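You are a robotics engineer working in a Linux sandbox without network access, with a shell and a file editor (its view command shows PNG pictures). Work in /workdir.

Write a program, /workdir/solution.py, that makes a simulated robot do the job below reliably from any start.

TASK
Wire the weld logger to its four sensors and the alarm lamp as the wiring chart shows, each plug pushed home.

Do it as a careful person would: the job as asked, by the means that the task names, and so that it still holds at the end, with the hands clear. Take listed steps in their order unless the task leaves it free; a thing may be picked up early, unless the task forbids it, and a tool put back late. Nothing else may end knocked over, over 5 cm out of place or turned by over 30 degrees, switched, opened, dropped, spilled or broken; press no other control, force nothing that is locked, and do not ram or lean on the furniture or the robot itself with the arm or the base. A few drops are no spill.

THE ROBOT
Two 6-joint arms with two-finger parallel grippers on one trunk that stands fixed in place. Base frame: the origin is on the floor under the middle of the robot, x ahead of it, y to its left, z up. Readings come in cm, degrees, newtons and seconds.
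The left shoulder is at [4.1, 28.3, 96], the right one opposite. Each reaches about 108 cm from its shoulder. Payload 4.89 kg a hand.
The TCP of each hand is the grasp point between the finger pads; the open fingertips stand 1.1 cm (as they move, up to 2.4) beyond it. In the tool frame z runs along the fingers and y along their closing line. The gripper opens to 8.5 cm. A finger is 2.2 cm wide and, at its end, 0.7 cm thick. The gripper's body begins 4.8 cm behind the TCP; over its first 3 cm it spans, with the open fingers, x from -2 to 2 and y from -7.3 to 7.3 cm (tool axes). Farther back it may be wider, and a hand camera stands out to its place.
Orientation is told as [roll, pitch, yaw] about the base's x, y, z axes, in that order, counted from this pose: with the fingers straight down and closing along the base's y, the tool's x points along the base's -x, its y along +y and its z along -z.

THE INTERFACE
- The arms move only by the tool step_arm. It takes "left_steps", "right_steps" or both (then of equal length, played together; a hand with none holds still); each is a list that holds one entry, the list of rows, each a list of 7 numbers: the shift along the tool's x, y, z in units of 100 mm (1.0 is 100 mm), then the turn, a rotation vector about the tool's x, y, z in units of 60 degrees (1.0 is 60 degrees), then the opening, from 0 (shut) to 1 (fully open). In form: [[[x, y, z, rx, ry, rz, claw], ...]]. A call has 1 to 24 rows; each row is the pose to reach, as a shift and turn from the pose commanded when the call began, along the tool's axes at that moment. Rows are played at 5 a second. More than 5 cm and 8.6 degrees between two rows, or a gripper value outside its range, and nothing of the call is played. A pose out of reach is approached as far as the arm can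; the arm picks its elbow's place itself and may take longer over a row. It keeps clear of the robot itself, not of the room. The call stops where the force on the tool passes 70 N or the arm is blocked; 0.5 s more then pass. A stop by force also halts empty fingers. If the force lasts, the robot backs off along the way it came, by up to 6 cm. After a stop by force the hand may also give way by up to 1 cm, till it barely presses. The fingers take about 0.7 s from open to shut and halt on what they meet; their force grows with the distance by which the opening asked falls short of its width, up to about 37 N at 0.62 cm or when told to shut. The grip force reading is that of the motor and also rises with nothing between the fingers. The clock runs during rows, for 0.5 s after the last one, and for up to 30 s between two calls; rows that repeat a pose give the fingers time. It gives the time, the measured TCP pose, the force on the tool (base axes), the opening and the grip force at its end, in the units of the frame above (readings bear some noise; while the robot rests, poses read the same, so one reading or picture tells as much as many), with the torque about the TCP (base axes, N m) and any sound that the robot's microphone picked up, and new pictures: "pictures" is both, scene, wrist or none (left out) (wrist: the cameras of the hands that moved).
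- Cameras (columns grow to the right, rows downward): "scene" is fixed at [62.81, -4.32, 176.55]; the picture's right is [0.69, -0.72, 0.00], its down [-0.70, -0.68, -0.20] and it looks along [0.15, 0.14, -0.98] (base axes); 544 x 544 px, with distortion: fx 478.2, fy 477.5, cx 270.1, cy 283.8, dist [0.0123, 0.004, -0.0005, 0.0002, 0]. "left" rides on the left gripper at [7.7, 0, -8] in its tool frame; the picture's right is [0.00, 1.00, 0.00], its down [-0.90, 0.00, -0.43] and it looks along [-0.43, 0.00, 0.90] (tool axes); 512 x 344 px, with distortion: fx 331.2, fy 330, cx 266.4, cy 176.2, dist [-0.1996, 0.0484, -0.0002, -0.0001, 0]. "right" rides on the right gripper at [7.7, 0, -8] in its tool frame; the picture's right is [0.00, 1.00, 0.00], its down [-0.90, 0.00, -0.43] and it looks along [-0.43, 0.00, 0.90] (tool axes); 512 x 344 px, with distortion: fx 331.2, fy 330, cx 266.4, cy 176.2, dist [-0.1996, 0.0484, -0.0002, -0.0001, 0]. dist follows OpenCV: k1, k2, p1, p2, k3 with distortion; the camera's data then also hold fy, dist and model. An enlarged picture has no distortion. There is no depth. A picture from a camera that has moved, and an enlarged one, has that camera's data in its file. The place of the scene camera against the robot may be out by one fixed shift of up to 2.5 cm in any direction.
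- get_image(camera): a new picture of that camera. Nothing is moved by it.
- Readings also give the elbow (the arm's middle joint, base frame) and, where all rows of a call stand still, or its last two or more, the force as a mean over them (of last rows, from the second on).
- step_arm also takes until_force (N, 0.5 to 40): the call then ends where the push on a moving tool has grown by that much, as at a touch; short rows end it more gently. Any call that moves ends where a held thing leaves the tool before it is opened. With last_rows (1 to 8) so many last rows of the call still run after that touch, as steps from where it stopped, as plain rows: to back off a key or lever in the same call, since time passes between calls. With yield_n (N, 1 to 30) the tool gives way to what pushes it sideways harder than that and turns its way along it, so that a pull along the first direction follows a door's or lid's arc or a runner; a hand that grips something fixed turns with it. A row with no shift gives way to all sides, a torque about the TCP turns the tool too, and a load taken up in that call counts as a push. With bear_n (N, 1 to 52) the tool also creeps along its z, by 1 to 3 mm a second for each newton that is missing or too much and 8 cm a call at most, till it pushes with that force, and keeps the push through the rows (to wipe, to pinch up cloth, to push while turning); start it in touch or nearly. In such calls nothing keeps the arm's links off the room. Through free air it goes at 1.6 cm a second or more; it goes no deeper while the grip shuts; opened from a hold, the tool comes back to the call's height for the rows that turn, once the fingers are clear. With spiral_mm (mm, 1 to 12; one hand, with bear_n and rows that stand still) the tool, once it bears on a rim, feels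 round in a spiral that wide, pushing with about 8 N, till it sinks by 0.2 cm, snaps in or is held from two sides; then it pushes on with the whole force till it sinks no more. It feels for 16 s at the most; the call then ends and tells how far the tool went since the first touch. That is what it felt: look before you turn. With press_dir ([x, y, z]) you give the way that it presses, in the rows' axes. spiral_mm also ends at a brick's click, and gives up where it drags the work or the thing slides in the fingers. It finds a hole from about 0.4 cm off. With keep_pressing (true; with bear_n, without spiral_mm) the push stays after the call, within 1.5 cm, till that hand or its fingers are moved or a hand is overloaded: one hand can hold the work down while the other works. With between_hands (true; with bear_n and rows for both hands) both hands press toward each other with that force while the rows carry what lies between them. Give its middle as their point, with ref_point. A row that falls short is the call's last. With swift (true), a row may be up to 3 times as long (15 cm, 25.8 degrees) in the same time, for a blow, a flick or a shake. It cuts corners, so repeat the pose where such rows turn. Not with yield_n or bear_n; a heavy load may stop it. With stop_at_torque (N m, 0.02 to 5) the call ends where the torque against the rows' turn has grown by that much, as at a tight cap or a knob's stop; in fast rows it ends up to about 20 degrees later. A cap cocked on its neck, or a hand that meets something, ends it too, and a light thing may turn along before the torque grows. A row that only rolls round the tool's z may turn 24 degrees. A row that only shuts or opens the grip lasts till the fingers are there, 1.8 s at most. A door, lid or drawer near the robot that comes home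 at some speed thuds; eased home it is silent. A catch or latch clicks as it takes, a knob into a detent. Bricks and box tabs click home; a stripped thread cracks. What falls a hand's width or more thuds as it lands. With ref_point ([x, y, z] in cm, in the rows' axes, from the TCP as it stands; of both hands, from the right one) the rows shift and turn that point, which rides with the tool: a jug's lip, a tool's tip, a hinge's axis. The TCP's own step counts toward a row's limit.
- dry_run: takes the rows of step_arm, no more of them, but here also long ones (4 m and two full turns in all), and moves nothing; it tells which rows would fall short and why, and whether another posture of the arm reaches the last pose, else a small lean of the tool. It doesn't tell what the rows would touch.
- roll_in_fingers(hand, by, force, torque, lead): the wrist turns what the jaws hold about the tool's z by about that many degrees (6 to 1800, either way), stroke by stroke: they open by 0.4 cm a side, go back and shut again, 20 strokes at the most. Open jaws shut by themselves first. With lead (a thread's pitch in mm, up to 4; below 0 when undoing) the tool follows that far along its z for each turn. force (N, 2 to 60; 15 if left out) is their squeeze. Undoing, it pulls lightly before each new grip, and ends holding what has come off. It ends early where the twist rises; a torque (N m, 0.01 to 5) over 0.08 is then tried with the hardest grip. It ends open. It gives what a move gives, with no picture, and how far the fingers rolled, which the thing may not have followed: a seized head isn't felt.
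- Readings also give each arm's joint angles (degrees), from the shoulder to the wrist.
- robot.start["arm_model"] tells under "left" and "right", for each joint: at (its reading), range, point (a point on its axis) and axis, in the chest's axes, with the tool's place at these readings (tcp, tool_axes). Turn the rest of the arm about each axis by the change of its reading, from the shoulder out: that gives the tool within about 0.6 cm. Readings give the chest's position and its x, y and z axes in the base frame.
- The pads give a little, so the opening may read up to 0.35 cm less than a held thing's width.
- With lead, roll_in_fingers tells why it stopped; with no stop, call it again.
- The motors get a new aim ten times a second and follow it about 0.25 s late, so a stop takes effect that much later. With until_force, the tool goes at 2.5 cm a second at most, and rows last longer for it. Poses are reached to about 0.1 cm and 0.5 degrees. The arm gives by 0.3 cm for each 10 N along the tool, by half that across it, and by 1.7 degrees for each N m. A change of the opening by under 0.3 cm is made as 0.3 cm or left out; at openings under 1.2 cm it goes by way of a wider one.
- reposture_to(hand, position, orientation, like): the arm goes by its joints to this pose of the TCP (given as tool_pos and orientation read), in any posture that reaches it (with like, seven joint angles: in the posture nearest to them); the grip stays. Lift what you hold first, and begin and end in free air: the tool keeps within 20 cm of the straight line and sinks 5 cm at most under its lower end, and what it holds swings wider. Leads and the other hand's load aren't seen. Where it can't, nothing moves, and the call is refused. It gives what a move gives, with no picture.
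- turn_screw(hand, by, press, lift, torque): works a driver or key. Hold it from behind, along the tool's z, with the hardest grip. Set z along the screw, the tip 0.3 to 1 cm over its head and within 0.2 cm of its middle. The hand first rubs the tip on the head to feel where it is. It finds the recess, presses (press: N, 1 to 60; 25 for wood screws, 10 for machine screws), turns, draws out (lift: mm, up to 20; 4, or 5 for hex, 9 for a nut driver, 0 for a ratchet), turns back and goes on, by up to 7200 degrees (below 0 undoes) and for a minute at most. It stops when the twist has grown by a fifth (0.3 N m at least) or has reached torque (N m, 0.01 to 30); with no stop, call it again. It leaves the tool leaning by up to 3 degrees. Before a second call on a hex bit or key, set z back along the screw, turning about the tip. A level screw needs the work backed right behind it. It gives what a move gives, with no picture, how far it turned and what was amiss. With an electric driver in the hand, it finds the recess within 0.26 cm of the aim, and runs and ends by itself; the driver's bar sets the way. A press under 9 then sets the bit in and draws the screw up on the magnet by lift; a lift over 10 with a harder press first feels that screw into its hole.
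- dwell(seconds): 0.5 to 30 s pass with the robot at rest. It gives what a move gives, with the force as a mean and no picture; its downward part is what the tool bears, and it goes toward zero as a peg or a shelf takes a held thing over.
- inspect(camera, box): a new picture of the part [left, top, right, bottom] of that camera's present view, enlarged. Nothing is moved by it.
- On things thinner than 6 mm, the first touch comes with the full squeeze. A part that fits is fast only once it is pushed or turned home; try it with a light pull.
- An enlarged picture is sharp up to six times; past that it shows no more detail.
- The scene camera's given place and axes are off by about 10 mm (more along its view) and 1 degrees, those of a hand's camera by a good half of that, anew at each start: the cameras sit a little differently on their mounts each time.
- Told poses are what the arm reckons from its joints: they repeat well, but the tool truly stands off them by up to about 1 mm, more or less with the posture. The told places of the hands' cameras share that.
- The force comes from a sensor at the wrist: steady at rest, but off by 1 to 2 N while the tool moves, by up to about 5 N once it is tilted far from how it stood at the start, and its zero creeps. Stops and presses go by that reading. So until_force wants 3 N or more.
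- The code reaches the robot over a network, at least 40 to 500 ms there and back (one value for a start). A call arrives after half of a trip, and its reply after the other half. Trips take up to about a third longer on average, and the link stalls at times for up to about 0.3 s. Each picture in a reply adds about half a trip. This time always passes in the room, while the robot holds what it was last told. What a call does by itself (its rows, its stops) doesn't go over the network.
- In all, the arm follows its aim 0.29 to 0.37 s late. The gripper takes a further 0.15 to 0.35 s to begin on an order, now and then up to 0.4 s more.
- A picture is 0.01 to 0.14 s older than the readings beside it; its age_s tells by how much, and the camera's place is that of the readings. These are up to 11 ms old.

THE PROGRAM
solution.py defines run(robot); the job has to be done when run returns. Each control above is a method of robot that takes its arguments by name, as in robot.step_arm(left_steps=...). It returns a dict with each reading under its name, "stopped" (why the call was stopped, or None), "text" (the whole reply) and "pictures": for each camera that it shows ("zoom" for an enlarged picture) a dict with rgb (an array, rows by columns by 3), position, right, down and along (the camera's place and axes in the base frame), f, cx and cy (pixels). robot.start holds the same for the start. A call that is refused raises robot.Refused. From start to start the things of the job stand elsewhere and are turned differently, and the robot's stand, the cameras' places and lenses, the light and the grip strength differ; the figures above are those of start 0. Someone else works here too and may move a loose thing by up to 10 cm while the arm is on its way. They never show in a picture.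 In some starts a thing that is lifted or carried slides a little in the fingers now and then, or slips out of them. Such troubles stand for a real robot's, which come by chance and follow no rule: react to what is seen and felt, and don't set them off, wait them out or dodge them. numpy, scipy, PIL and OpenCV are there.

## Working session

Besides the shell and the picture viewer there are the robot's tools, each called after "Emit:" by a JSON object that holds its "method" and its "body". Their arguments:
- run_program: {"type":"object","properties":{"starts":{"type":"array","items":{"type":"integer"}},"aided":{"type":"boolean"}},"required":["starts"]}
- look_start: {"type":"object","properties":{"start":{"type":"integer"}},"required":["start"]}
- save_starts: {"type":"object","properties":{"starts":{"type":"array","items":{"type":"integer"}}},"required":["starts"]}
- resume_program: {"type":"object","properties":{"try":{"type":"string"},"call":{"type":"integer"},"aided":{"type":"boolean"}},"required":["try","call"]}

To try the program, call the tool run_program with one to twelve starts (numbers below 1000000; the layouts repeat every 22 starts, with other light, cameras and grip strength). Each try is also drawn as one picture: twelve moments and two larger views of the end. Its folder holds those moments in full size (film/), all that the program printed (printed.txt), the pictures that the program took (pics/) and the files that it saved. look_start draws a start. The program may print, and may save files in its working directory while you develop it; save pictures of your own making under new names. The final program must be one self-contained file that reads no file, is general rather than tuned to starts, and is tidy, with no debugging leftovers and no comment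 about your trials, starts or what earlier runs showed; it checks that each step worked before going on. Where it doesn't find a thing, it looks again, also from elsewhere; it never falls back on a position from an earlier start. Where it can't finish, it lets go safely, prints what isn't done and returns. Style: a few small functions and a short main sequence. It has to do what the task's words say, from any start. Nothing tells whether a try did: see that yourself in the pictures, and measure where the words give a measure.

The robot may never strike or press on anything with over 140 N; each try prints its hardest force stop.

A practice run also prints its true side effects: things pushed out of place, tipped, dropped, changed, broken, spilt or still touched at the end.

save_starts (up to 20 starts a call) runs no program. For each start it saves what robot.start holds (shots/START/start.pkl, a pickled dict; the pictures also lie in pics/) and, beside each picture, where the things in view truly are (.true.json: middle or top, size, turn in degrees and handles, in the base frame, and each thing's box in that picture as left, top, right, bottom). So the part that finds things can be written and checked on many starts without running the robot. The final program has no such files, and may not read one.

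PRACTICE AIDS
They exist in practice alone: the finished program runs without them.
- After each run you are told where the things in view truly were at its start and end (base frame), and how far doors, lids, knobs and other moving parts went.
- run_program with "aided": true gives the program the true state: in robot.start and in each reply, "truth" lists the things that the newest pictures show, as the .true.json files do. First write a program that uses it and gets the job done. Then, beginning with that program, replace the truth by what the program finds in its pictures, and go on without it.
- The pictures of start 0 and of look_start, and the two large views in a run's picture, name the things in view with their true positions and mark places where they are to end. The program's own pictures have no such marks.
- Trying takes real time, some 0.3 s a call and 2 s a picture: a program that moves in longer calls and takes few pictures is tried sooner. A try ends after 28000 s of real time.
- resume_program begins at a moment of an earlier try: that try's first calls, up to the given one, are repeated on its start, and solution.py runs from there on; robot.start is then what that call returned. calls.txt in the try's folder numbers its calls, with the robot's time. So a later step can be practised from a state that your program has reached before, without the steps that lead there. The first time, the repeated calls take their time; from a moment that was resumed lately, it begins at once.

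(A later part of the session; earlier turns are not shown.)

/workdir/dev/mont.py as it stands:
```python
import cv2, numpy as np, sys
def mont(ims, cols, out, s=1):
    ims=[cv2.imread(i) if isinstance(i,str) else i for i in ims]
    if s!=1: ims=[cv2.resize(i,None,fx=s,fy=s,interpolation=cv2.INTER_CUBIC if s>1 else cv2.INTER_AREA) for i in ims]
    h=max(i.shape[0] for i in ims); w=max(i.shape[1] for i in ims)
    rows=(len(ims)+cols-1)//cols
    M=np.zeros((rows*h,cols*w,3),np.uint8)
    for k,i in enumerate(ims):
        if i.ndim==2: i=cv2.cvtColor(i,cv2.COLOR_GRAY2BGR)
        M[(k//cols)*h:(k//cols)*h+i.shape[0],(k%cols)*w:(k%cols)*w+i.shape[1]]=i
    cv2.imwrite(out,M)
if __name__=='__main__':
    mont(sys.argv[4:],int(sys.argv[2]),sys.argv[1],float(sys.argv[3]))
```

View /workdir/v/a.png

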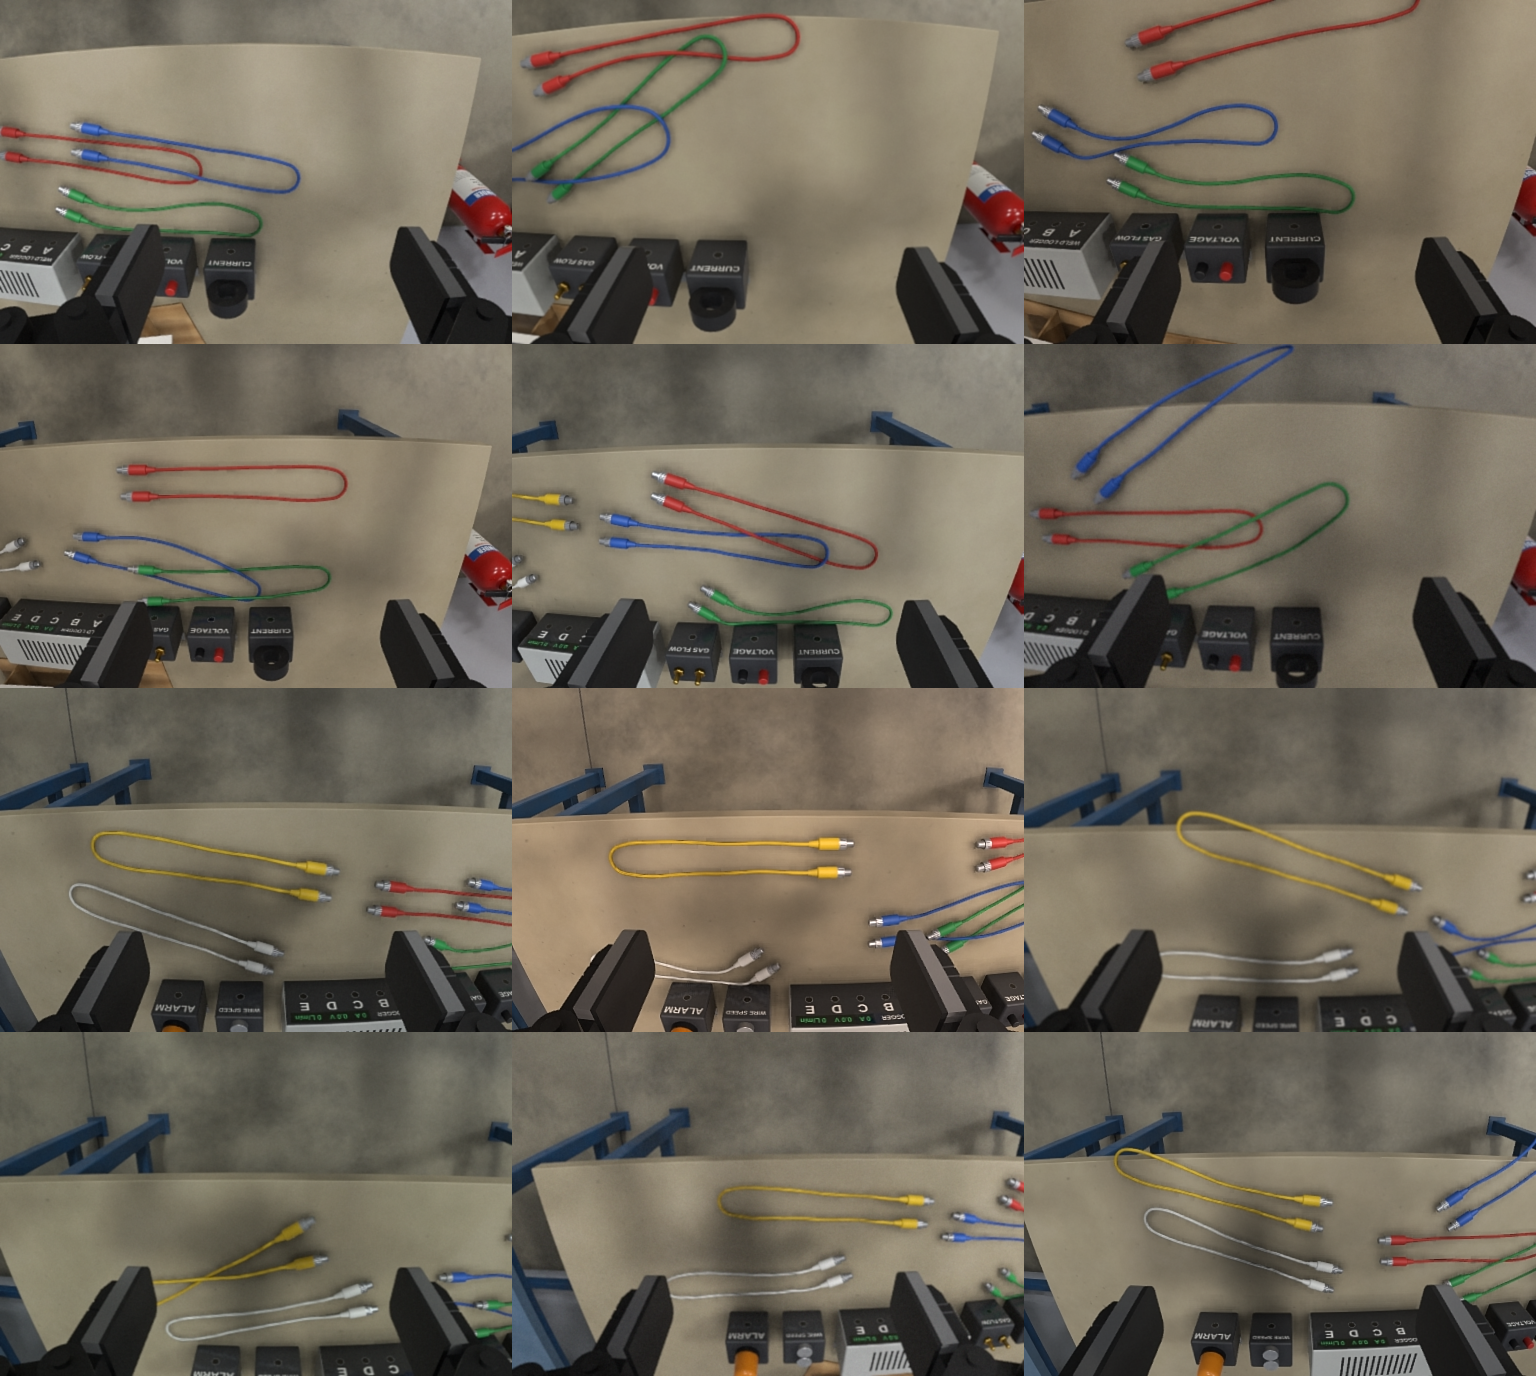

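```bash
cd /workdir; cat > dev/base.py <<'E'
import numpy as np, cv2, pickle, time
from scipy.spatial.transform import Rotation as Rot
R0 = np.diag([-1., 1., -1.])
def rpy(r=0,p=0,y=0): return Rot.from_euler('xyz',[r,p,y],degrees=True).as_matrix()@R0
class Arm:
    def __init__(s, robot, side):
        s.r=robot; s.side=side; s.read(robot.start); s.claw=1.0
    def read(s, rep):
        s.rep=rep
        s.p=np.array(rep[s.side+'_tool_pos'],float); s.R=rpy(*rep[s.side+'_orientation'])
        s.f=np.array(rep[s.side+'_force']); s.w=rep[s.side+'_width']
    def rows(s,p,R,claw,step=4.0,ang=8.0,hold=0):
        d=s.R.T@(np.array(p,float)-s.p); rv=Rot.from_matrix(s.R.T@R).as_rotvec(degrees=True)
        n=int(max(1,np.ceil(np.linalg.norm(d)/step),np.ceil(np.linalg.norm(rv)/ang)))
        return [[*(d*k/n/10),*(rv*k/n/60),claw] for k in list(range(1,n+1))+[n]*hold]
    def go(s,p=None,R=None,claw=None,step=4.0,ang=8.0,hold=0,**kw):
        if p is None: p=s.p
        if R is None: R=s.R
        if claw is not None: s.claw=claw
        while True:
            rows=s.rows(p,R,s.claw,step,ang,hold)
            k=dict(kw) if len(rows)<=24 else {a:b for a,b in kw.items() if a!='pictures'}
            rep=s.r.step_arm(**{s.side+'_steps':[[list(map(float,x)) for x in rows[:24]]]},**k)
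            s.read(rep)
            if len(rows)<=24 or rep['stopped']: return rep
LOG=[]
def keep(name,obj):
    pickle.dump(obj,open(name+'.pkl','wb'))
E
cat > dev/ex1.py <<'E'
def run(robot):
    L=Arm(robot,'left'); Rr=Arm(robot,'right')
    print(robot.start.get('truth'))
    out={}
    rep=Rr.go([55,-35,108])
    print(rep['text'])
    for k,(p,R) in enumerate([([76,20,92],rpy()),([76,10,92],rpy()),([76,-2,92],rpy()),([80,-2,84],rpy(0,-20,0)),([80,20,84],rpy(0,-20,0)),([70,5,82],rpy())]):
        t=time.time()
        rep=L.go(p,R,pictures='wrist'); out[f'v{k}']=rep
        print(rep['text'],time.time()-t)
        t=time.time()
        z=robot.inspect(camera='left',box=[171,100,341,270]); out[f'z{k}']=z
        print(z['text'],time.time()-t, {a:(b if a!='rgb' else b.shape) for a,b in z['pictures']['zoom'].items()})
    z=robot.inspect(camera='scene',box=[300,220,490,410]); out['zs']=z
    keep('out',out)
E
cat dev/base.py dev/ex1.py > solution.py
```

```text
(no output)
```

Emit:
{"method": "run_program", "body": {"starts": [0], "aided": true}}

```text
start 0: the program ran to its end; ended at 13 s after 14 calls; force stops 0; side effects: none; picture: runs/004_start0/film.png
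truly, at the start (base frame, cm): red lead middle [69.3, 17.2, 74.3]; red plug middle [68.7, 0.6, 74.7], turned 17.0 degrees; red plug middle [72.6, 1.0, 74.7], turned 18.0 degrees; blue lead middle [73.8, 30.1, 74.4]; blue plug middle [69.0, 14.4, 74.7], turned 164.0 degrees; blue plug middle [73.6, 13.2, 74.8], turned -151.0 degrees; green lead middle [76.8, 19.2, 74.4]; green plug middle [78.6, 2.6, 74.7], turned -172.0 degrees; green plug middle [82.4, 3.6, 74.7], turned -169.0 degrees; yellow lead middle [66.8, -25.2, 74.3]; yellow plug middle [66.3, -8.6, 74.7], turned 5.0 degrees; yellow plug middle [70.3, -9.0, 74.7], turned 59.0 degrees; white lead middle [81.6, -33.9, 74.3]; white plug middle [78.9, -17.5, 74.7], turned 37.0 degrees; white plug middle [82.9, -17.4, 74.7], turned 18.0 degrees
truly, at the end (base frame, cm): red lead middle [69.3, 17.2, 74.3]; red plug middle [68.7, 0.6, 74.7], turned 17.0 degrees; red plug middle [72.6, 1.0, 74.7], turned 18.0 degrees; blue lead middle [73.8, 30.1, 74.4]; blue plug middle [69.0, 14.4, 74.7], turned 164.0 degrees; blue plug middle [73.6, 13.2, 74.8], turned -151.0 degrees; green lead middle [76.8, 19.2, 74.4]; green plug middle [78.6, 2.6, 74.7], turned -172.0 degrees; green plug middle [82.4, 3.6, 74.7], turned -169.0 degrees; yellow lead middle [66.8, -25.2, 74.3]; yellow plug middle [66.3, -8.6, 74.7], turned 5.0 degrees; yellow plug middle [70.3, -9.0, 74.7], turned 59.0 degrees; white lead middle [81.6, -33.9, 74.3]; white plug middle [78.9, -17.5, 74.7], turned 37.0 degrees; white plug middle [82.9, -17.4, 74.7], turned 18.0 degrees
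0]] 1.535198450088501
1.96 times; it has an f, cx and cy of its own 0.573432445526123 {'position': array([70.2 , -2.  , 89.04]), 'right': array([ 0.0021,  1.    , -0.0061]), 'down': array([0.7006, 0.0029, 0.7135]), 'along': array([ 0.7135, -0.0058, -0.7006]), 'f': 650.2, 'cx': 277.6, 'cy': 154.2, 'age_s': 0.029, 'rgb': (346, 512, 3)}
t: 10.5
left_tool_pos: [80.05, 20.08, 84.0]
left_orientation: [0.1, -20.3, -0.3]
left_force: [0.0, 0.4, -0.4]
left_moment: [-0.08, -0.03, -0.04]
left_width: 8.53
left_gripper_force: 0.1
left_joint angles: [7.3, 41.3, 0.0, 87.6, 149.1, 92.5, 6.6]
left_elbow: [33.79, 37.69, 127.9]
right_tool_pos: [54.98, -34.95, 107.98]
right_orientation: [0.0, 0.0, 0.0]
right_force: [-0.2, -0.7, 0.5]
right_moment: [0.1, -0.04, -0.01]
right_width: 8.53
right_gripper_force: 0.0
right_joint angles: [-7.6, -1.5, 0.0, 100.7, 99.2, 90.0, -7.6]
right_elbow: [4.99, -41.21, 138.51]
left joints allow a turn about the tool's z of: [180.0, -160.0]
chest position: [-0.02, -0.02, 96.0]
chest axes: [[1.0, 0.0001, 0.0001], [-0.0001, 1.0, 0.0001], [-0.0001, -0.0001, 1.0]] 1.9701244831085205
1.96 times; it has an f, cx and cy of its own 0.7738511562347412 {'position': array([70.17, 20.15, 88.9 ]), 'right': array([0.0031, 1.    , 0.0031]), 'down': array([ 0.6978, -0.0044,  0.7163]), 'along': array([ 7.163e-01, -1.000e-04, -6.978e-01]), 'f': 650.2, 'cx': 277.6, 'cy': 154.2, 'age_s': 0.044, 'rgb': (346, 512, 3)}
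t: 12.5
left_tool_pos: [70.01, 4.93, 82.04]
left_orientation: [0.2, 0.0, 0.0]
left_force: [0.2, -0.1, -0.1]
left_moment: [0.01, 0.06, -0.02]
left_width: 8.53
left_gripper_force: 0.0
left_joint angles: [19.7, 43.7, 0.0, 77.8, 121.5, 90.2, 19.7]
left_elbow: [33.4, 31.41, 126.72]
right_tool_pos: [54.97, -34.97, 107.98]
right_orientation: [0.0, 0.0, 0.0]
right_force: [-0.2, -0.2, 0.5]
right_moment: [0.03, -0.03, -0.01]
right_width: 8.53
right_gripper_force: 0.1
right_joint angles: [-7.6, -1.5, 0.0, 100.7, 99.2, 90.0, -7.6]
right_elbow: [4.99, -41.21, 138.51]
left joints allow a turn about the tool's z of: [190.0, -150.0]
chest position: [-0.01, -0.02, 96.0]
chest axes: [[1.0, -0.0001, 0.0], [0.0001, 1.0, -0.0001], [0.0, 0.0001, 1.0]] 1.502986192703247
1.96 times; it has an f, cx and cy of its own 0.7137951850891113 {'position': array([62.43,  4.93, 90.  ]), 'right': array([0.0013, 1.    , 0.0032]), 'down': array([ 0.9038, -0.0026,  0.4279]), 'along': array([ 0.4279,  0.0024, -0.9038]), 'f': 650.2, 'cx': 277.6, 'cy': 154.2, 'age_s': 0.043, 'rgb': (346, 512, 3)}
```

```bash
cd /workdir; ls runs/004_start0 runs/004_start0/pics; cat runs/004_start0/calls.txt | cut -c1-200; python3 dev/mont.py v/a.png 3 1 $(ls runs/004_start0/pics/*.png | grep -v 000_ | head -12)
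```

```text
runs/004_start0:
calls.txt
film
film.png
out.pkl
pics
printed.txt
solution.py

runs/004_start0/pics:
000_left.json
000_left.png
000_right.json
000_right.png
000_scene.json
000_scene.png
002_left.json
002_left.png
003_zoom.json
003_zoom.png
004_left.json
004_left.png
006_zoom.json
006_zoom.png
007_left.json
007_left.png
008_zoom.json
008_zoom.png
009_left.json
009_left.png
010_zoom.json
010_zoom.png
011_left.json
011_left.png
013_zoom.json
013_zoom.png
014_left.json
014_left.png
015_zoom.json
015_zoom.png
016_zoom.json
016_zoom.png
1 1.7 s step_arm
2 3.6 s step_arm
3 3.8 s inspect
4 5.2 s step_arm
5 5.3 s inspect
6 6.7 s step_arm
7 6.9 s inspect
8 8.4 s step_arm
9 8.6 s inspect
10 10.5 s step_arm
11 10.7 s inspect
12 12.5 s step_arm
13 12.8 s inspect
14 13.0 s inspect
```

View /workdir/v/a.png

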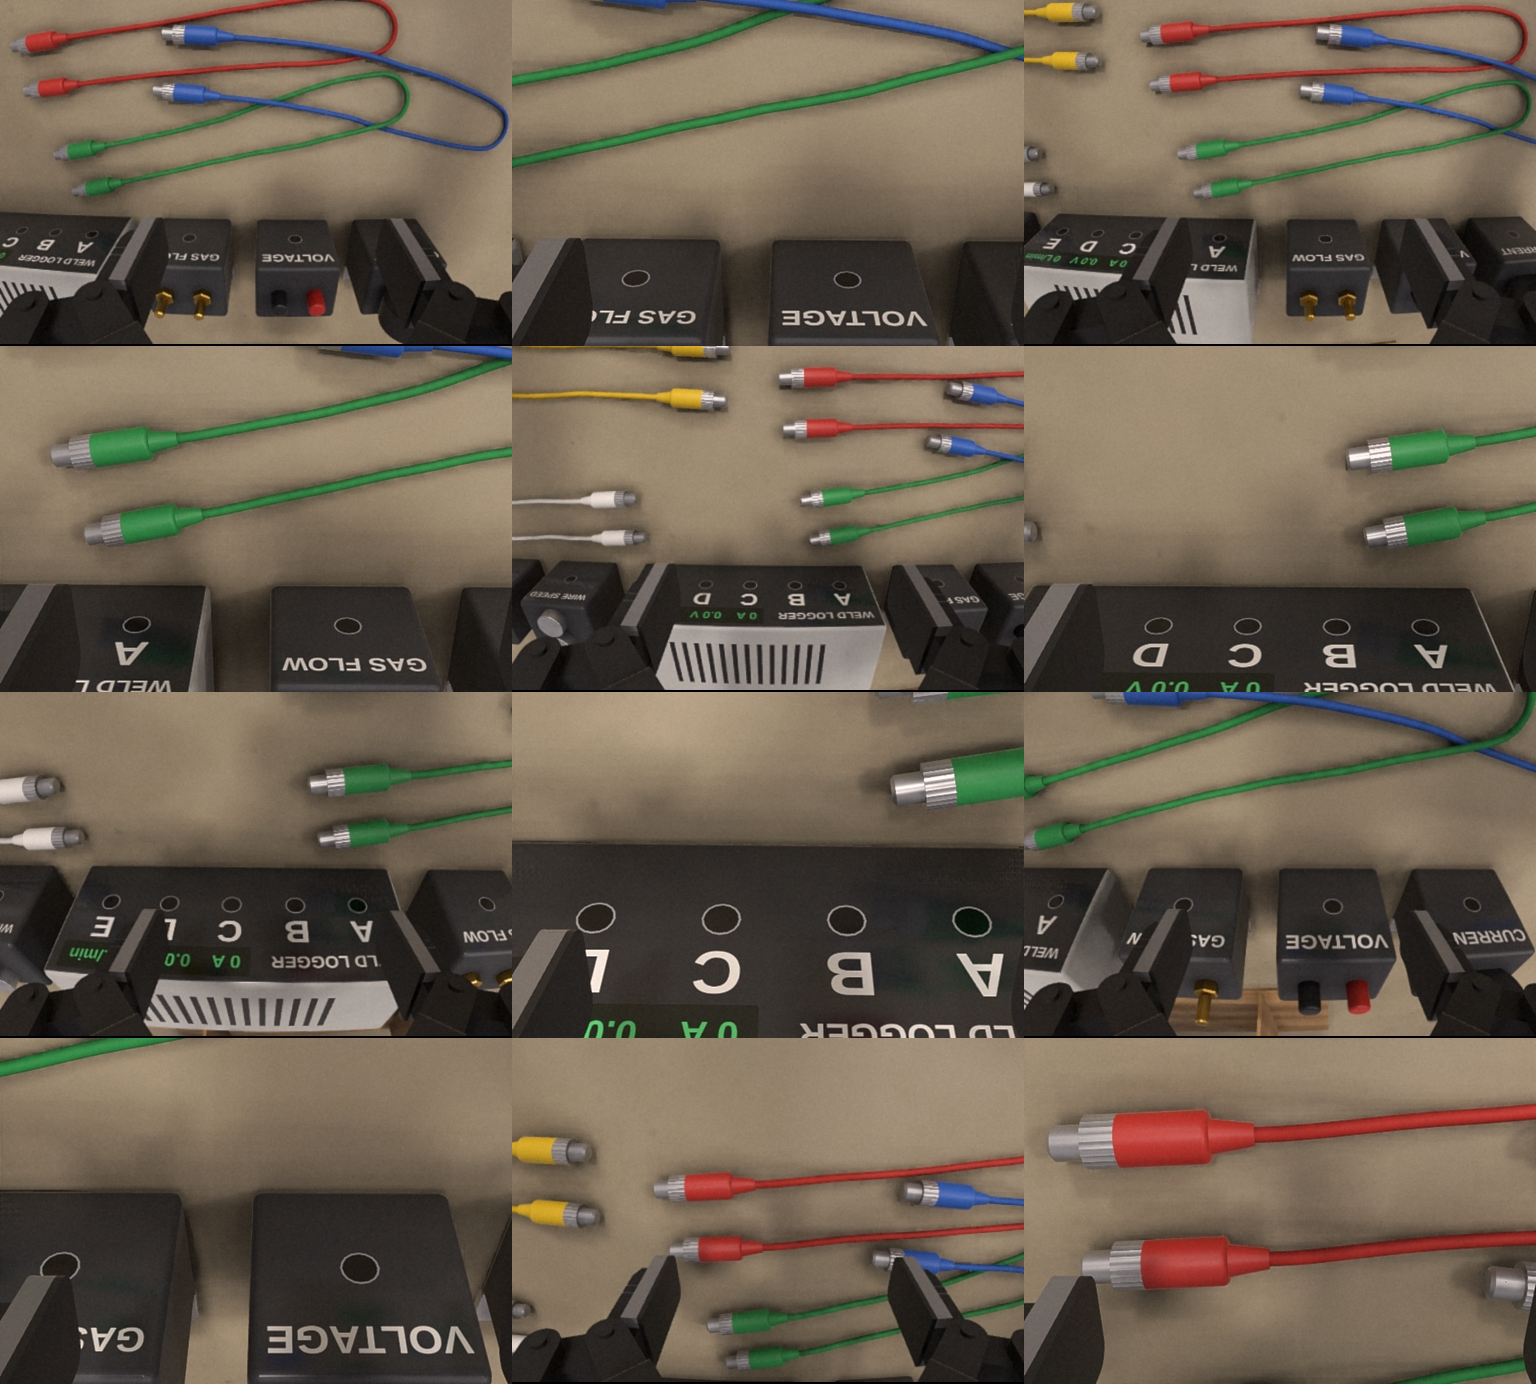

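View /workdir/runs/004_start0/film.png

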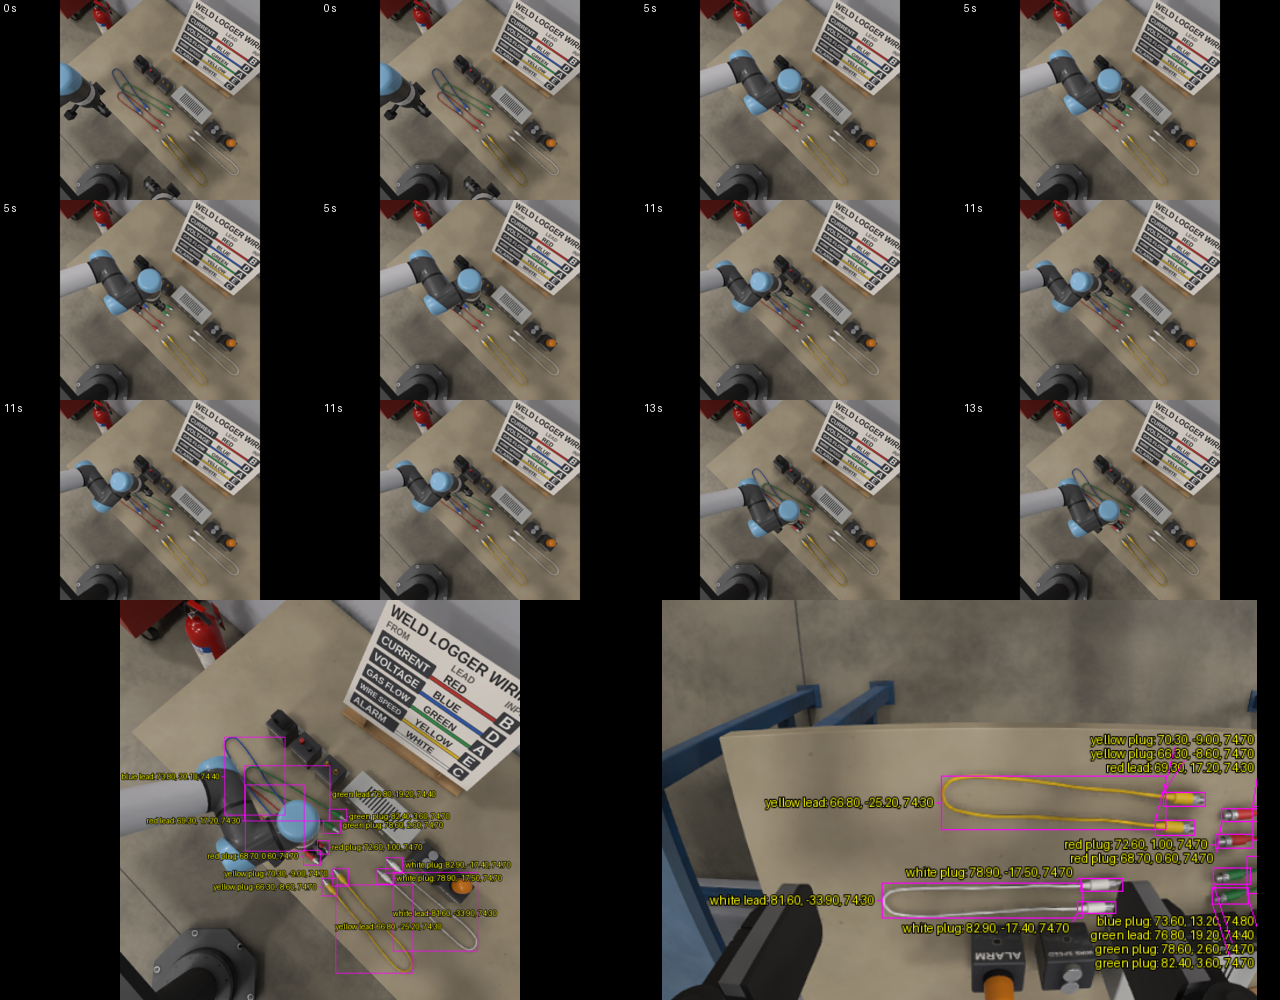

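```bash
cd /workdir; ls runs/004_start0/film; cat > dev/cam.py <<'E'
import numpy as np, cv2
class Cam:
    def __init__(s,p):
        s.rgb=p['rgb']; s.o=np.array(p['position'],float)
        s.R=np.array([p['right'],p['down'],p['along']],float)
        s.K=np.array([[p['f'],0,p['cx']],[0,p.get('fy',p['f']),p['cy']],[0,0,1]],float)
        s.d=np.array(p.get('dist',np.zeros(5)),float)
    def proj(s,P):
        P=np.asarray(P,float); q=(P-s.o)@s.R.T
        x=q[...,0]/q[...,2]; y=q[...,1]/q[...,2]; r=x*x+y*y
        k1,k2,p1,p2,k3=s.d; g=1+r*(k1+r*(k2+r*k3))
        return np.stack([s.K[0,0]*(x*g+2*p1*x*y+p2*(r+2*x*x))+s.K[0,2], s.K[1,1]*(y*g+p1*(r+2*y*y)+2*p2*x*y)+s.K[1,2]],-1)
    def ray(s,uv):
        uv=np.asarray(uv,float)
        n=cv2.undistortPointsIter(uv.reshape(-1,1,2),s.K,s.d,None,None,(3,30,1e-9)).reshape(uv.shape)
        d=np.concatenate([n,np.ones(n.shape[:-1]+(1,))],-1)@s.R
        return d/np.linalg.norm(d,axis=-1,keepdims=True)
    def at(s,uv,z):
        d=s.ray(uv); return s.o+d*((z-s.o[2])/d[...,2])[...,None]
def tri(obs):
    A=np.zeros((3,3));b=np.zeros(3)
    for c,uv in obs:
        d=c.ray(uv); M=np.eye(3)-np.outer(d,d); A+=M; b+=M@c.o
    P=np.linalg.solve(A,b)
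    return P,[np.round(c.proj(P)-uv,1) for c,uv in obs]
E
python3 - <<'E'
import sys; sys.path.insert(0,'dev')
from cam import *
import pickle
o=pickle.load(open('runs/004_start0/out.pkl','rb'))
z=[Cam(o[f'z{k}']['pictures']['zoom']) for k in range(6)]
v=[Cam(o[f'v{k}']['pictures']['left']) for k in range(6)]
print('gas',tri([(z[0],(636-512,278)),(z[1],(347,626-346)),(v[3],(486,903-692))]))
print('volt',tri([(z[0],(847-512,280)),(z[4],(360,1268-1038))]))
print('A',tri([(z[1],(136,625-346)),(z[2],(1424-1024,627-346)),(z[3],(972-512,921-692))]))
print('B',tri([(z[2],(1336-1024,626-346)),(z[3],(846-512,920-692))]))
print('C',tri([(z[2],(1247-1024,626-346)),(z[3],(721-512,919-692))]))
print('D',tri([(z[2],(1158-1024,626-346)),(z[3],(595-512,918-692))]))
for x in [(1048,1143),(1080,1142),(1114,1141),(1208,1137),(1255,1134),(1160,1112),(1160,1166),(1065,1125),(1065,1161)]:
    print(z[5].at((x[0]-1024,x[1]-1038),74.75))
print(o['v5']['truth'][:4])
E
```

```text
00_0s.png
01_0s.png
02_5s.png
03_5s.png
04_5s.png
05_5s.png
06_11s.png
07_11s.png
08_11s.png
09_11s.png
10_13s.png
11_13s.png
gas (array([86.24599541, 13.04382814, 76.06569427]), [array([-1.8,  5. ]), array([-1.3,  3.4]), array([ 2.1, -5.3])])
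volt (array([85.05186814, 22.48764407, 77.45411082]), [array([ 0.3, -0. ]), array([-0.5,  0.1])])
A (array([85.85297701,  3.54641901, 76.51212384]), [array([-3.7,  3.3]), array([1.9, 2.3]), array([ 2.3, -8.1])])
B (array([84.91794549, -0.49634551, 77.53368094]), [array([ 0.1, -0. ]), array([-0.2,  0. ])])
C (array([84.99964991, -4.16906748, 77.43817984]), [array([2.2, 0.3]), array([-3.3, -0.3])])
D (array([85.21261439, -7.95120716, 77.21099407]), [array([3.3, 1.2]), array([-5.2, -1.4])])
[68.27024235 -1.37280166 74.75      ]
[68.24556451 -0.56916326 74.75      ]
[68.22103872  0.28355539 74.75      ]
[68.1205789   2.63849915 74.75      ]
[68.04408807  3.81274692 74.75      ]
[67.46624029  1.50398903 74.75      ]
[68.90229627  1.36832651 74.75      ]
[67.79642718 -0.87347427 74.75      ]
[68.75836278 -1.02440934 74.75      ]
[{'name': 'red lead', 'centre': [69.3, 17.2, 74.3], 'corners': [[66.4, 29.2, 74.2], [68.5, 3.2, 74.7], [72.5, 3.6, 74.7], [69.6, 29.6, 74.2]], 'top_z': 74.8}, {'name': 'red plug', 'centre': [68.7, 0.6, 74.7], 'size': [1.5, 1.5, 5.6], 'yaw': 17.0, 'tilt': 90, 'foot_top_z': [74.0, 75.5]}, {'name': 'red plug', 'centre': [72.6, 1.0, 74.7], 'size': [1.5, 1.5, 5.6], 'yaw': 18.0, 'tilt': 90, 'foot_top_z': [74.0, 75.5]}, {'name': 'blue lead', 'centre': [73.8, 30.1, 74.4], 'corners': [[69.2, 17.0, 74.7], [73.8, 15.8, 74.9], [77.7, 42.1, 74.2], [74.8, 42.5, 74.2]], 'top_z': 74.9}]
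```

```bash
cd /workdir; cat > dev/kin.py <<'E'
import numpy as np
from scipy.spatial.transform import Rotation as Rot
from scipy.optimize import least_squares
R0 = np.diag([-1., 1., -1.])
def rpy(r=0,p=0,y=0): return Rot.from_euler('xyz',[r,p,y],degrees=True).as_matrix()@R0
def fk(m,q):
    p=np.array(m['tcp'],float); R=np.array(m['tool_axes'],float).T
    for i in (6,5,4,3,1,0):
        Q=Rot.from_rotvec(np.array(m['axis'][i])*np.radians(q[i]-m['at'][i])).as_matrix(); o=np.array(m['point'][i])
        p=o+Q@(p-o); R=Q@R
    return p+[0,0,96],R
def ik(m,p,R,q0=None):
    def res(q):
        a,B=fk(m,q); return np.r_[a-p,Rot.from_matrix(B@R.T).as_rotvec()*30]
    s=least_squares(res,m['at'] if q0 is None else q0,max_nfev=60)
    return s.x,np.linalg.norm(s.fun)
E
python3 - <<'E'
import sys; sys.path.insert(0,'dev')
from kin import *
from cam import *
import pickle
st=pickle.load(open('shots/0/start.pkl','rb')); m=st['arm_model']['left']
for pitch in (0,-15,-30):
  for y in (40,20,10,0,-10,-20):
    print(pitch,y,[ (x,round(ik(m,np.array([x,y,78.7]),rpy(0,pitch,0))[0][3])) if ik(m,np.array([x,y,78.7]),rpy(0,pitch,0))[1]<.1 else (x,None) for x in (76,80,84,88,92)])
print(ik(m,np.array([80,0,78.7]),rpy(0,0,0)))
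# ortho views
ims=[]
for s in range(22):
    st=pickle.load(open(f'shots/{s}/start.pkl','rb')); c=Cam(st['pictures']['scene'])
    X,Y=np.meshgrid(np.arange(105,50,-.25),np.arange(55,-55,-.25),indexing='ij')
    uv=c.proj(np.stack([X,Y,X*0+77],-1)).astype(np.float32)
    im=cv2.remap(c.rgb,uv[...,0],uv[...,1],1)[...,::-1].copy()
    for x in (60,70,80,90): cv2.line(im,(0,(105-x)*4),(12,(105-x)*4),(255,255,0),1); cv2.line(im,(214,(105-x)*4),(226,(105-x)*4),(255,255,0),1)
    for y in range(-40,41,20): cv2.line(im,((55-y)*4,0),((55-y)*4,12),(255,255,0),1)
    cv2.putText(im,str(s),(15,30),0,.7,(0,255,255),2)
    ims.append(im)
from mont import mont
mont(ims,4,'v/a.png')
E
```

```text
0 40 [(76, 87), (80, 79), (84, 69), (88, 59), (92, 46)]
0 20 [(76, 80), (80, 71), (84, 61), (88, 50), (92, 34)]
0 10 [(76, 72), (80, 63), (84, 52), (88, 38), (92, 14)]
0 0 [(76, 60), (80, 49), (84, 35), (88, 9), (92, None)]
0 -10 [(76, 41), (80, -25), (84, None), (88, None), (92, None)]
0 -20 [(76, None), (80, None), (84, None), (88, None), (92, None)]
-15 40 [(76, 100), (80, 92), (84, 84), (88, 75), (92, 65)]
-15 20 [(76, 93), (80, 85), (84, 76), (88, 67), (92, 56)]
-15 10 [(76, 85), (80, 77), (84, 68), (88, 58), (92, 46)]
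-15 0 [(76, 73), (80, 65), (84, 55), (88, 43), (92, 27)]
-15 -10 [(76, 58), (80, 48), (84, 35), (88, -12), (92, None)]
-15 -20 [(76, 34), (80, 13), (84, None), (88, None), (92, None)]
-30 40 [(76, 109), (80, 101), (84, 94), (88, 86), (92, 77)]
-30 20 [(76, 101), (80, 94), (84, 87), (88, 78), (92, 69)]
-30 10 [(76, 93), (80, 86), (84, 79), (88, 70), (92, 60)]
-30 0 [(76, 83), (80, 75), (84, -67), (88, 58), (92, 46)]
-30 -10 [(76, 68), (80, -60), (84, 50), (88, 38), (92, 20)]
-30 -20 [(76, 48), (80, -37), (84, 20), (88, None), (92, None)]
(array([ 2.05160866e+01,  6.12032768e+01, -4.60102113e-14,  4.90382039e+01,
        1.10254317e+02,  8.99980460e+01,  2.05130512e+01]), np.float64(5.914384051732943e-08))
```

View /workdir/v/a.png

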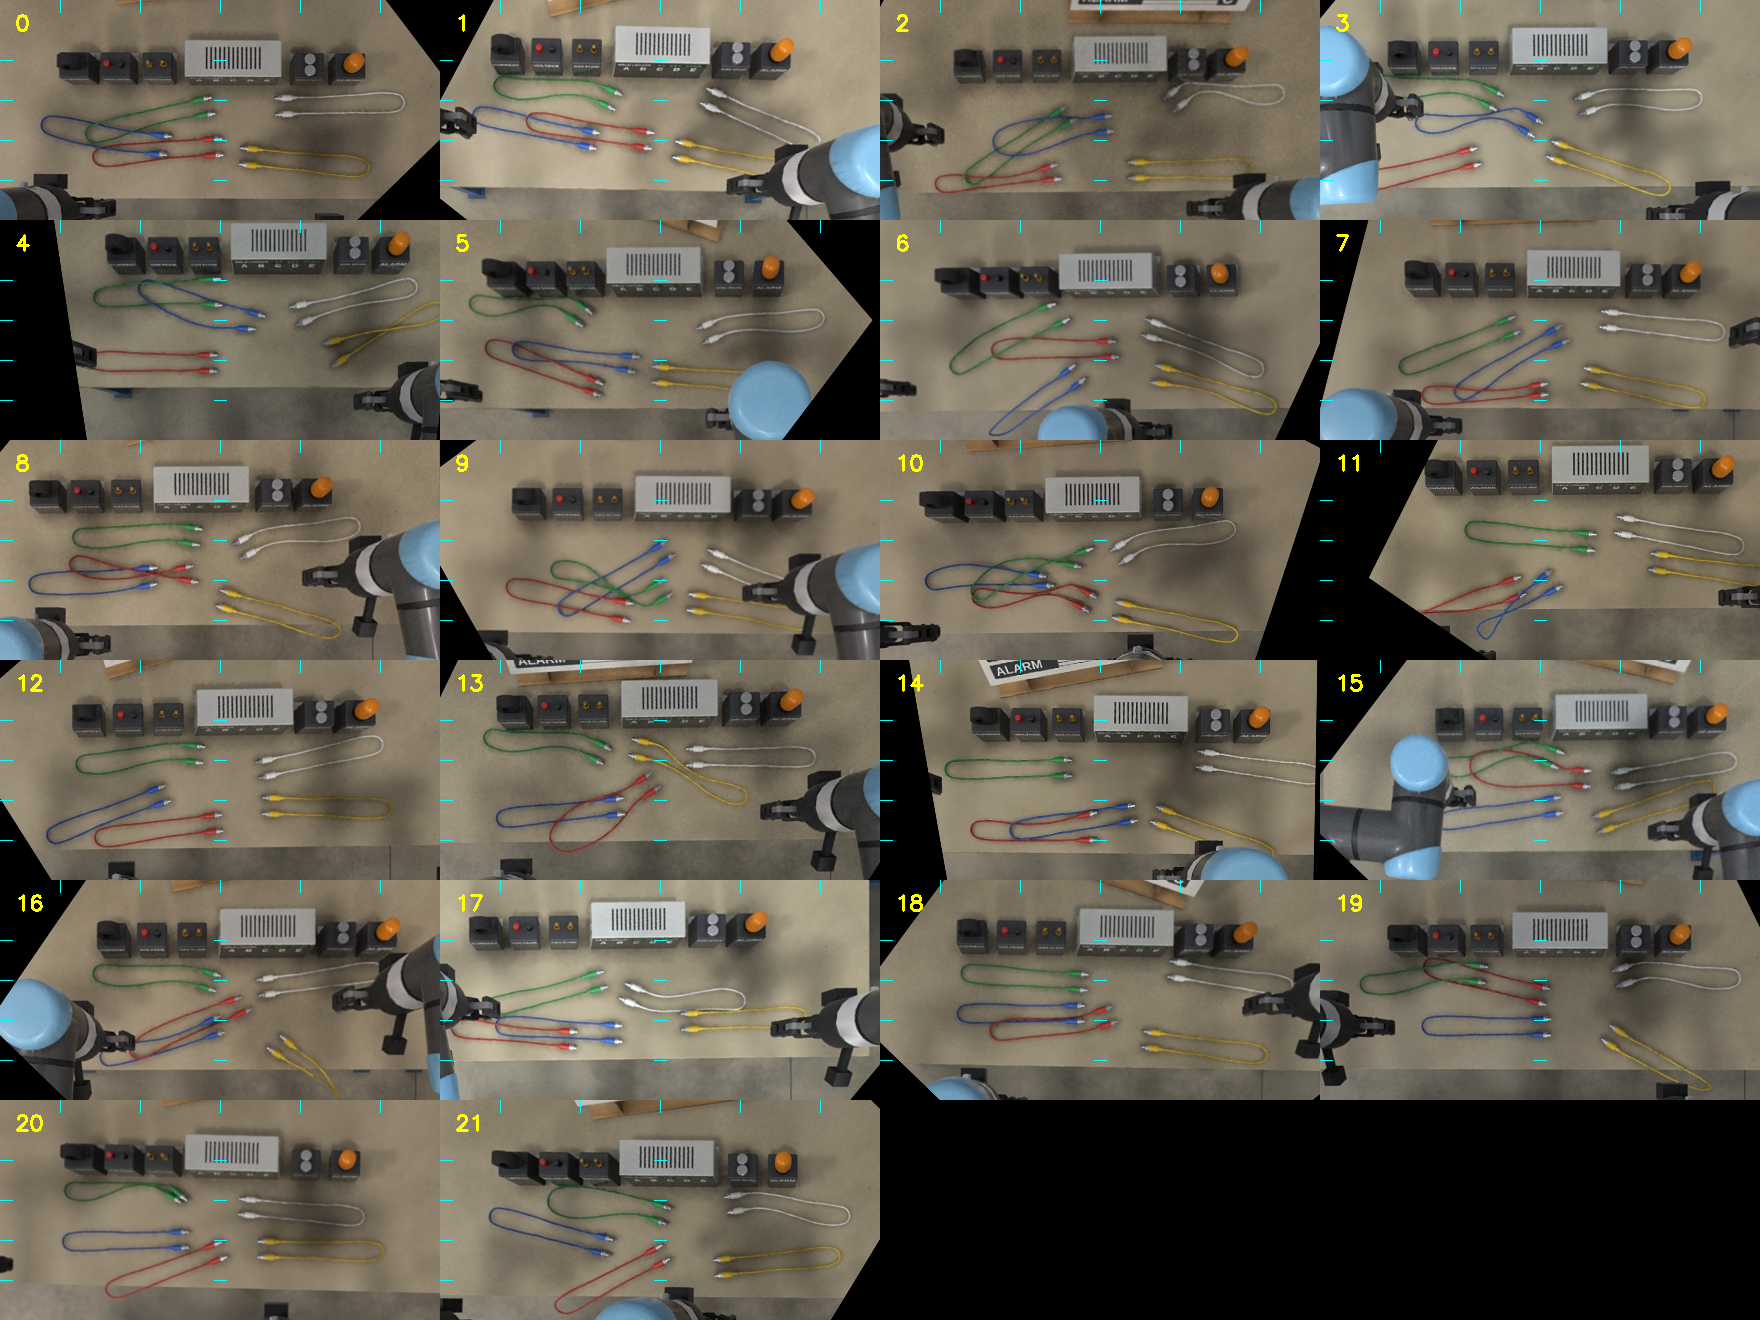

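```bash
cd /workdir; cat > dev/ex2.py <<'E'
def run(robot):
    out={}
    A={'left':Arm(robot,'left'),'right':Arm(robot,'right')}
    for side,s in (('left',1),('right',-1)):
        A[side].go([58,40*s,108])
    out['scene']=robot.get_image(camera='scene')
    for side,s in (('left',1),('right',-1)):
        a=A[side]; a.read(out['scene'] if side+'_tool_pos' in out['scene'] else A['right'].rep if side=='left' else A['left'].rep)
        c=-4
        for k,(p,R) in enumerate([([68,c+14*s,104],rpy(0,15,0)),([74,c+16*s,90],rpy(0,-20,0)),([76,c+6*s,86],rpy(0,-25,0)),([76,c+8*s,86],rpy(0,-15,-40*s)),([78,c+22*s,86],rpy(0,-15,35*s)),([78,c+26*s,85],rpy(0,0,0)),([78,c+12*s,85],rpy(0,0,0)),([72,c+12*s,84],rpy(0,0,-90*s))]):
            rep=a.go(p,R,pictures='wrist',hold=2); out[f'{side}{k}']=rep
            if rep['stopped']: print(rep['text'])
        out[side+'_closed']=a.go(claw=0.18,hold=5,pictures='wrist')
        a.go([58,40*s,108],rpy(),claw=1)
    keep('out',out)
E
cat dev/base.py dev/ex2.py > solution.py
```

```text
(no output)
```

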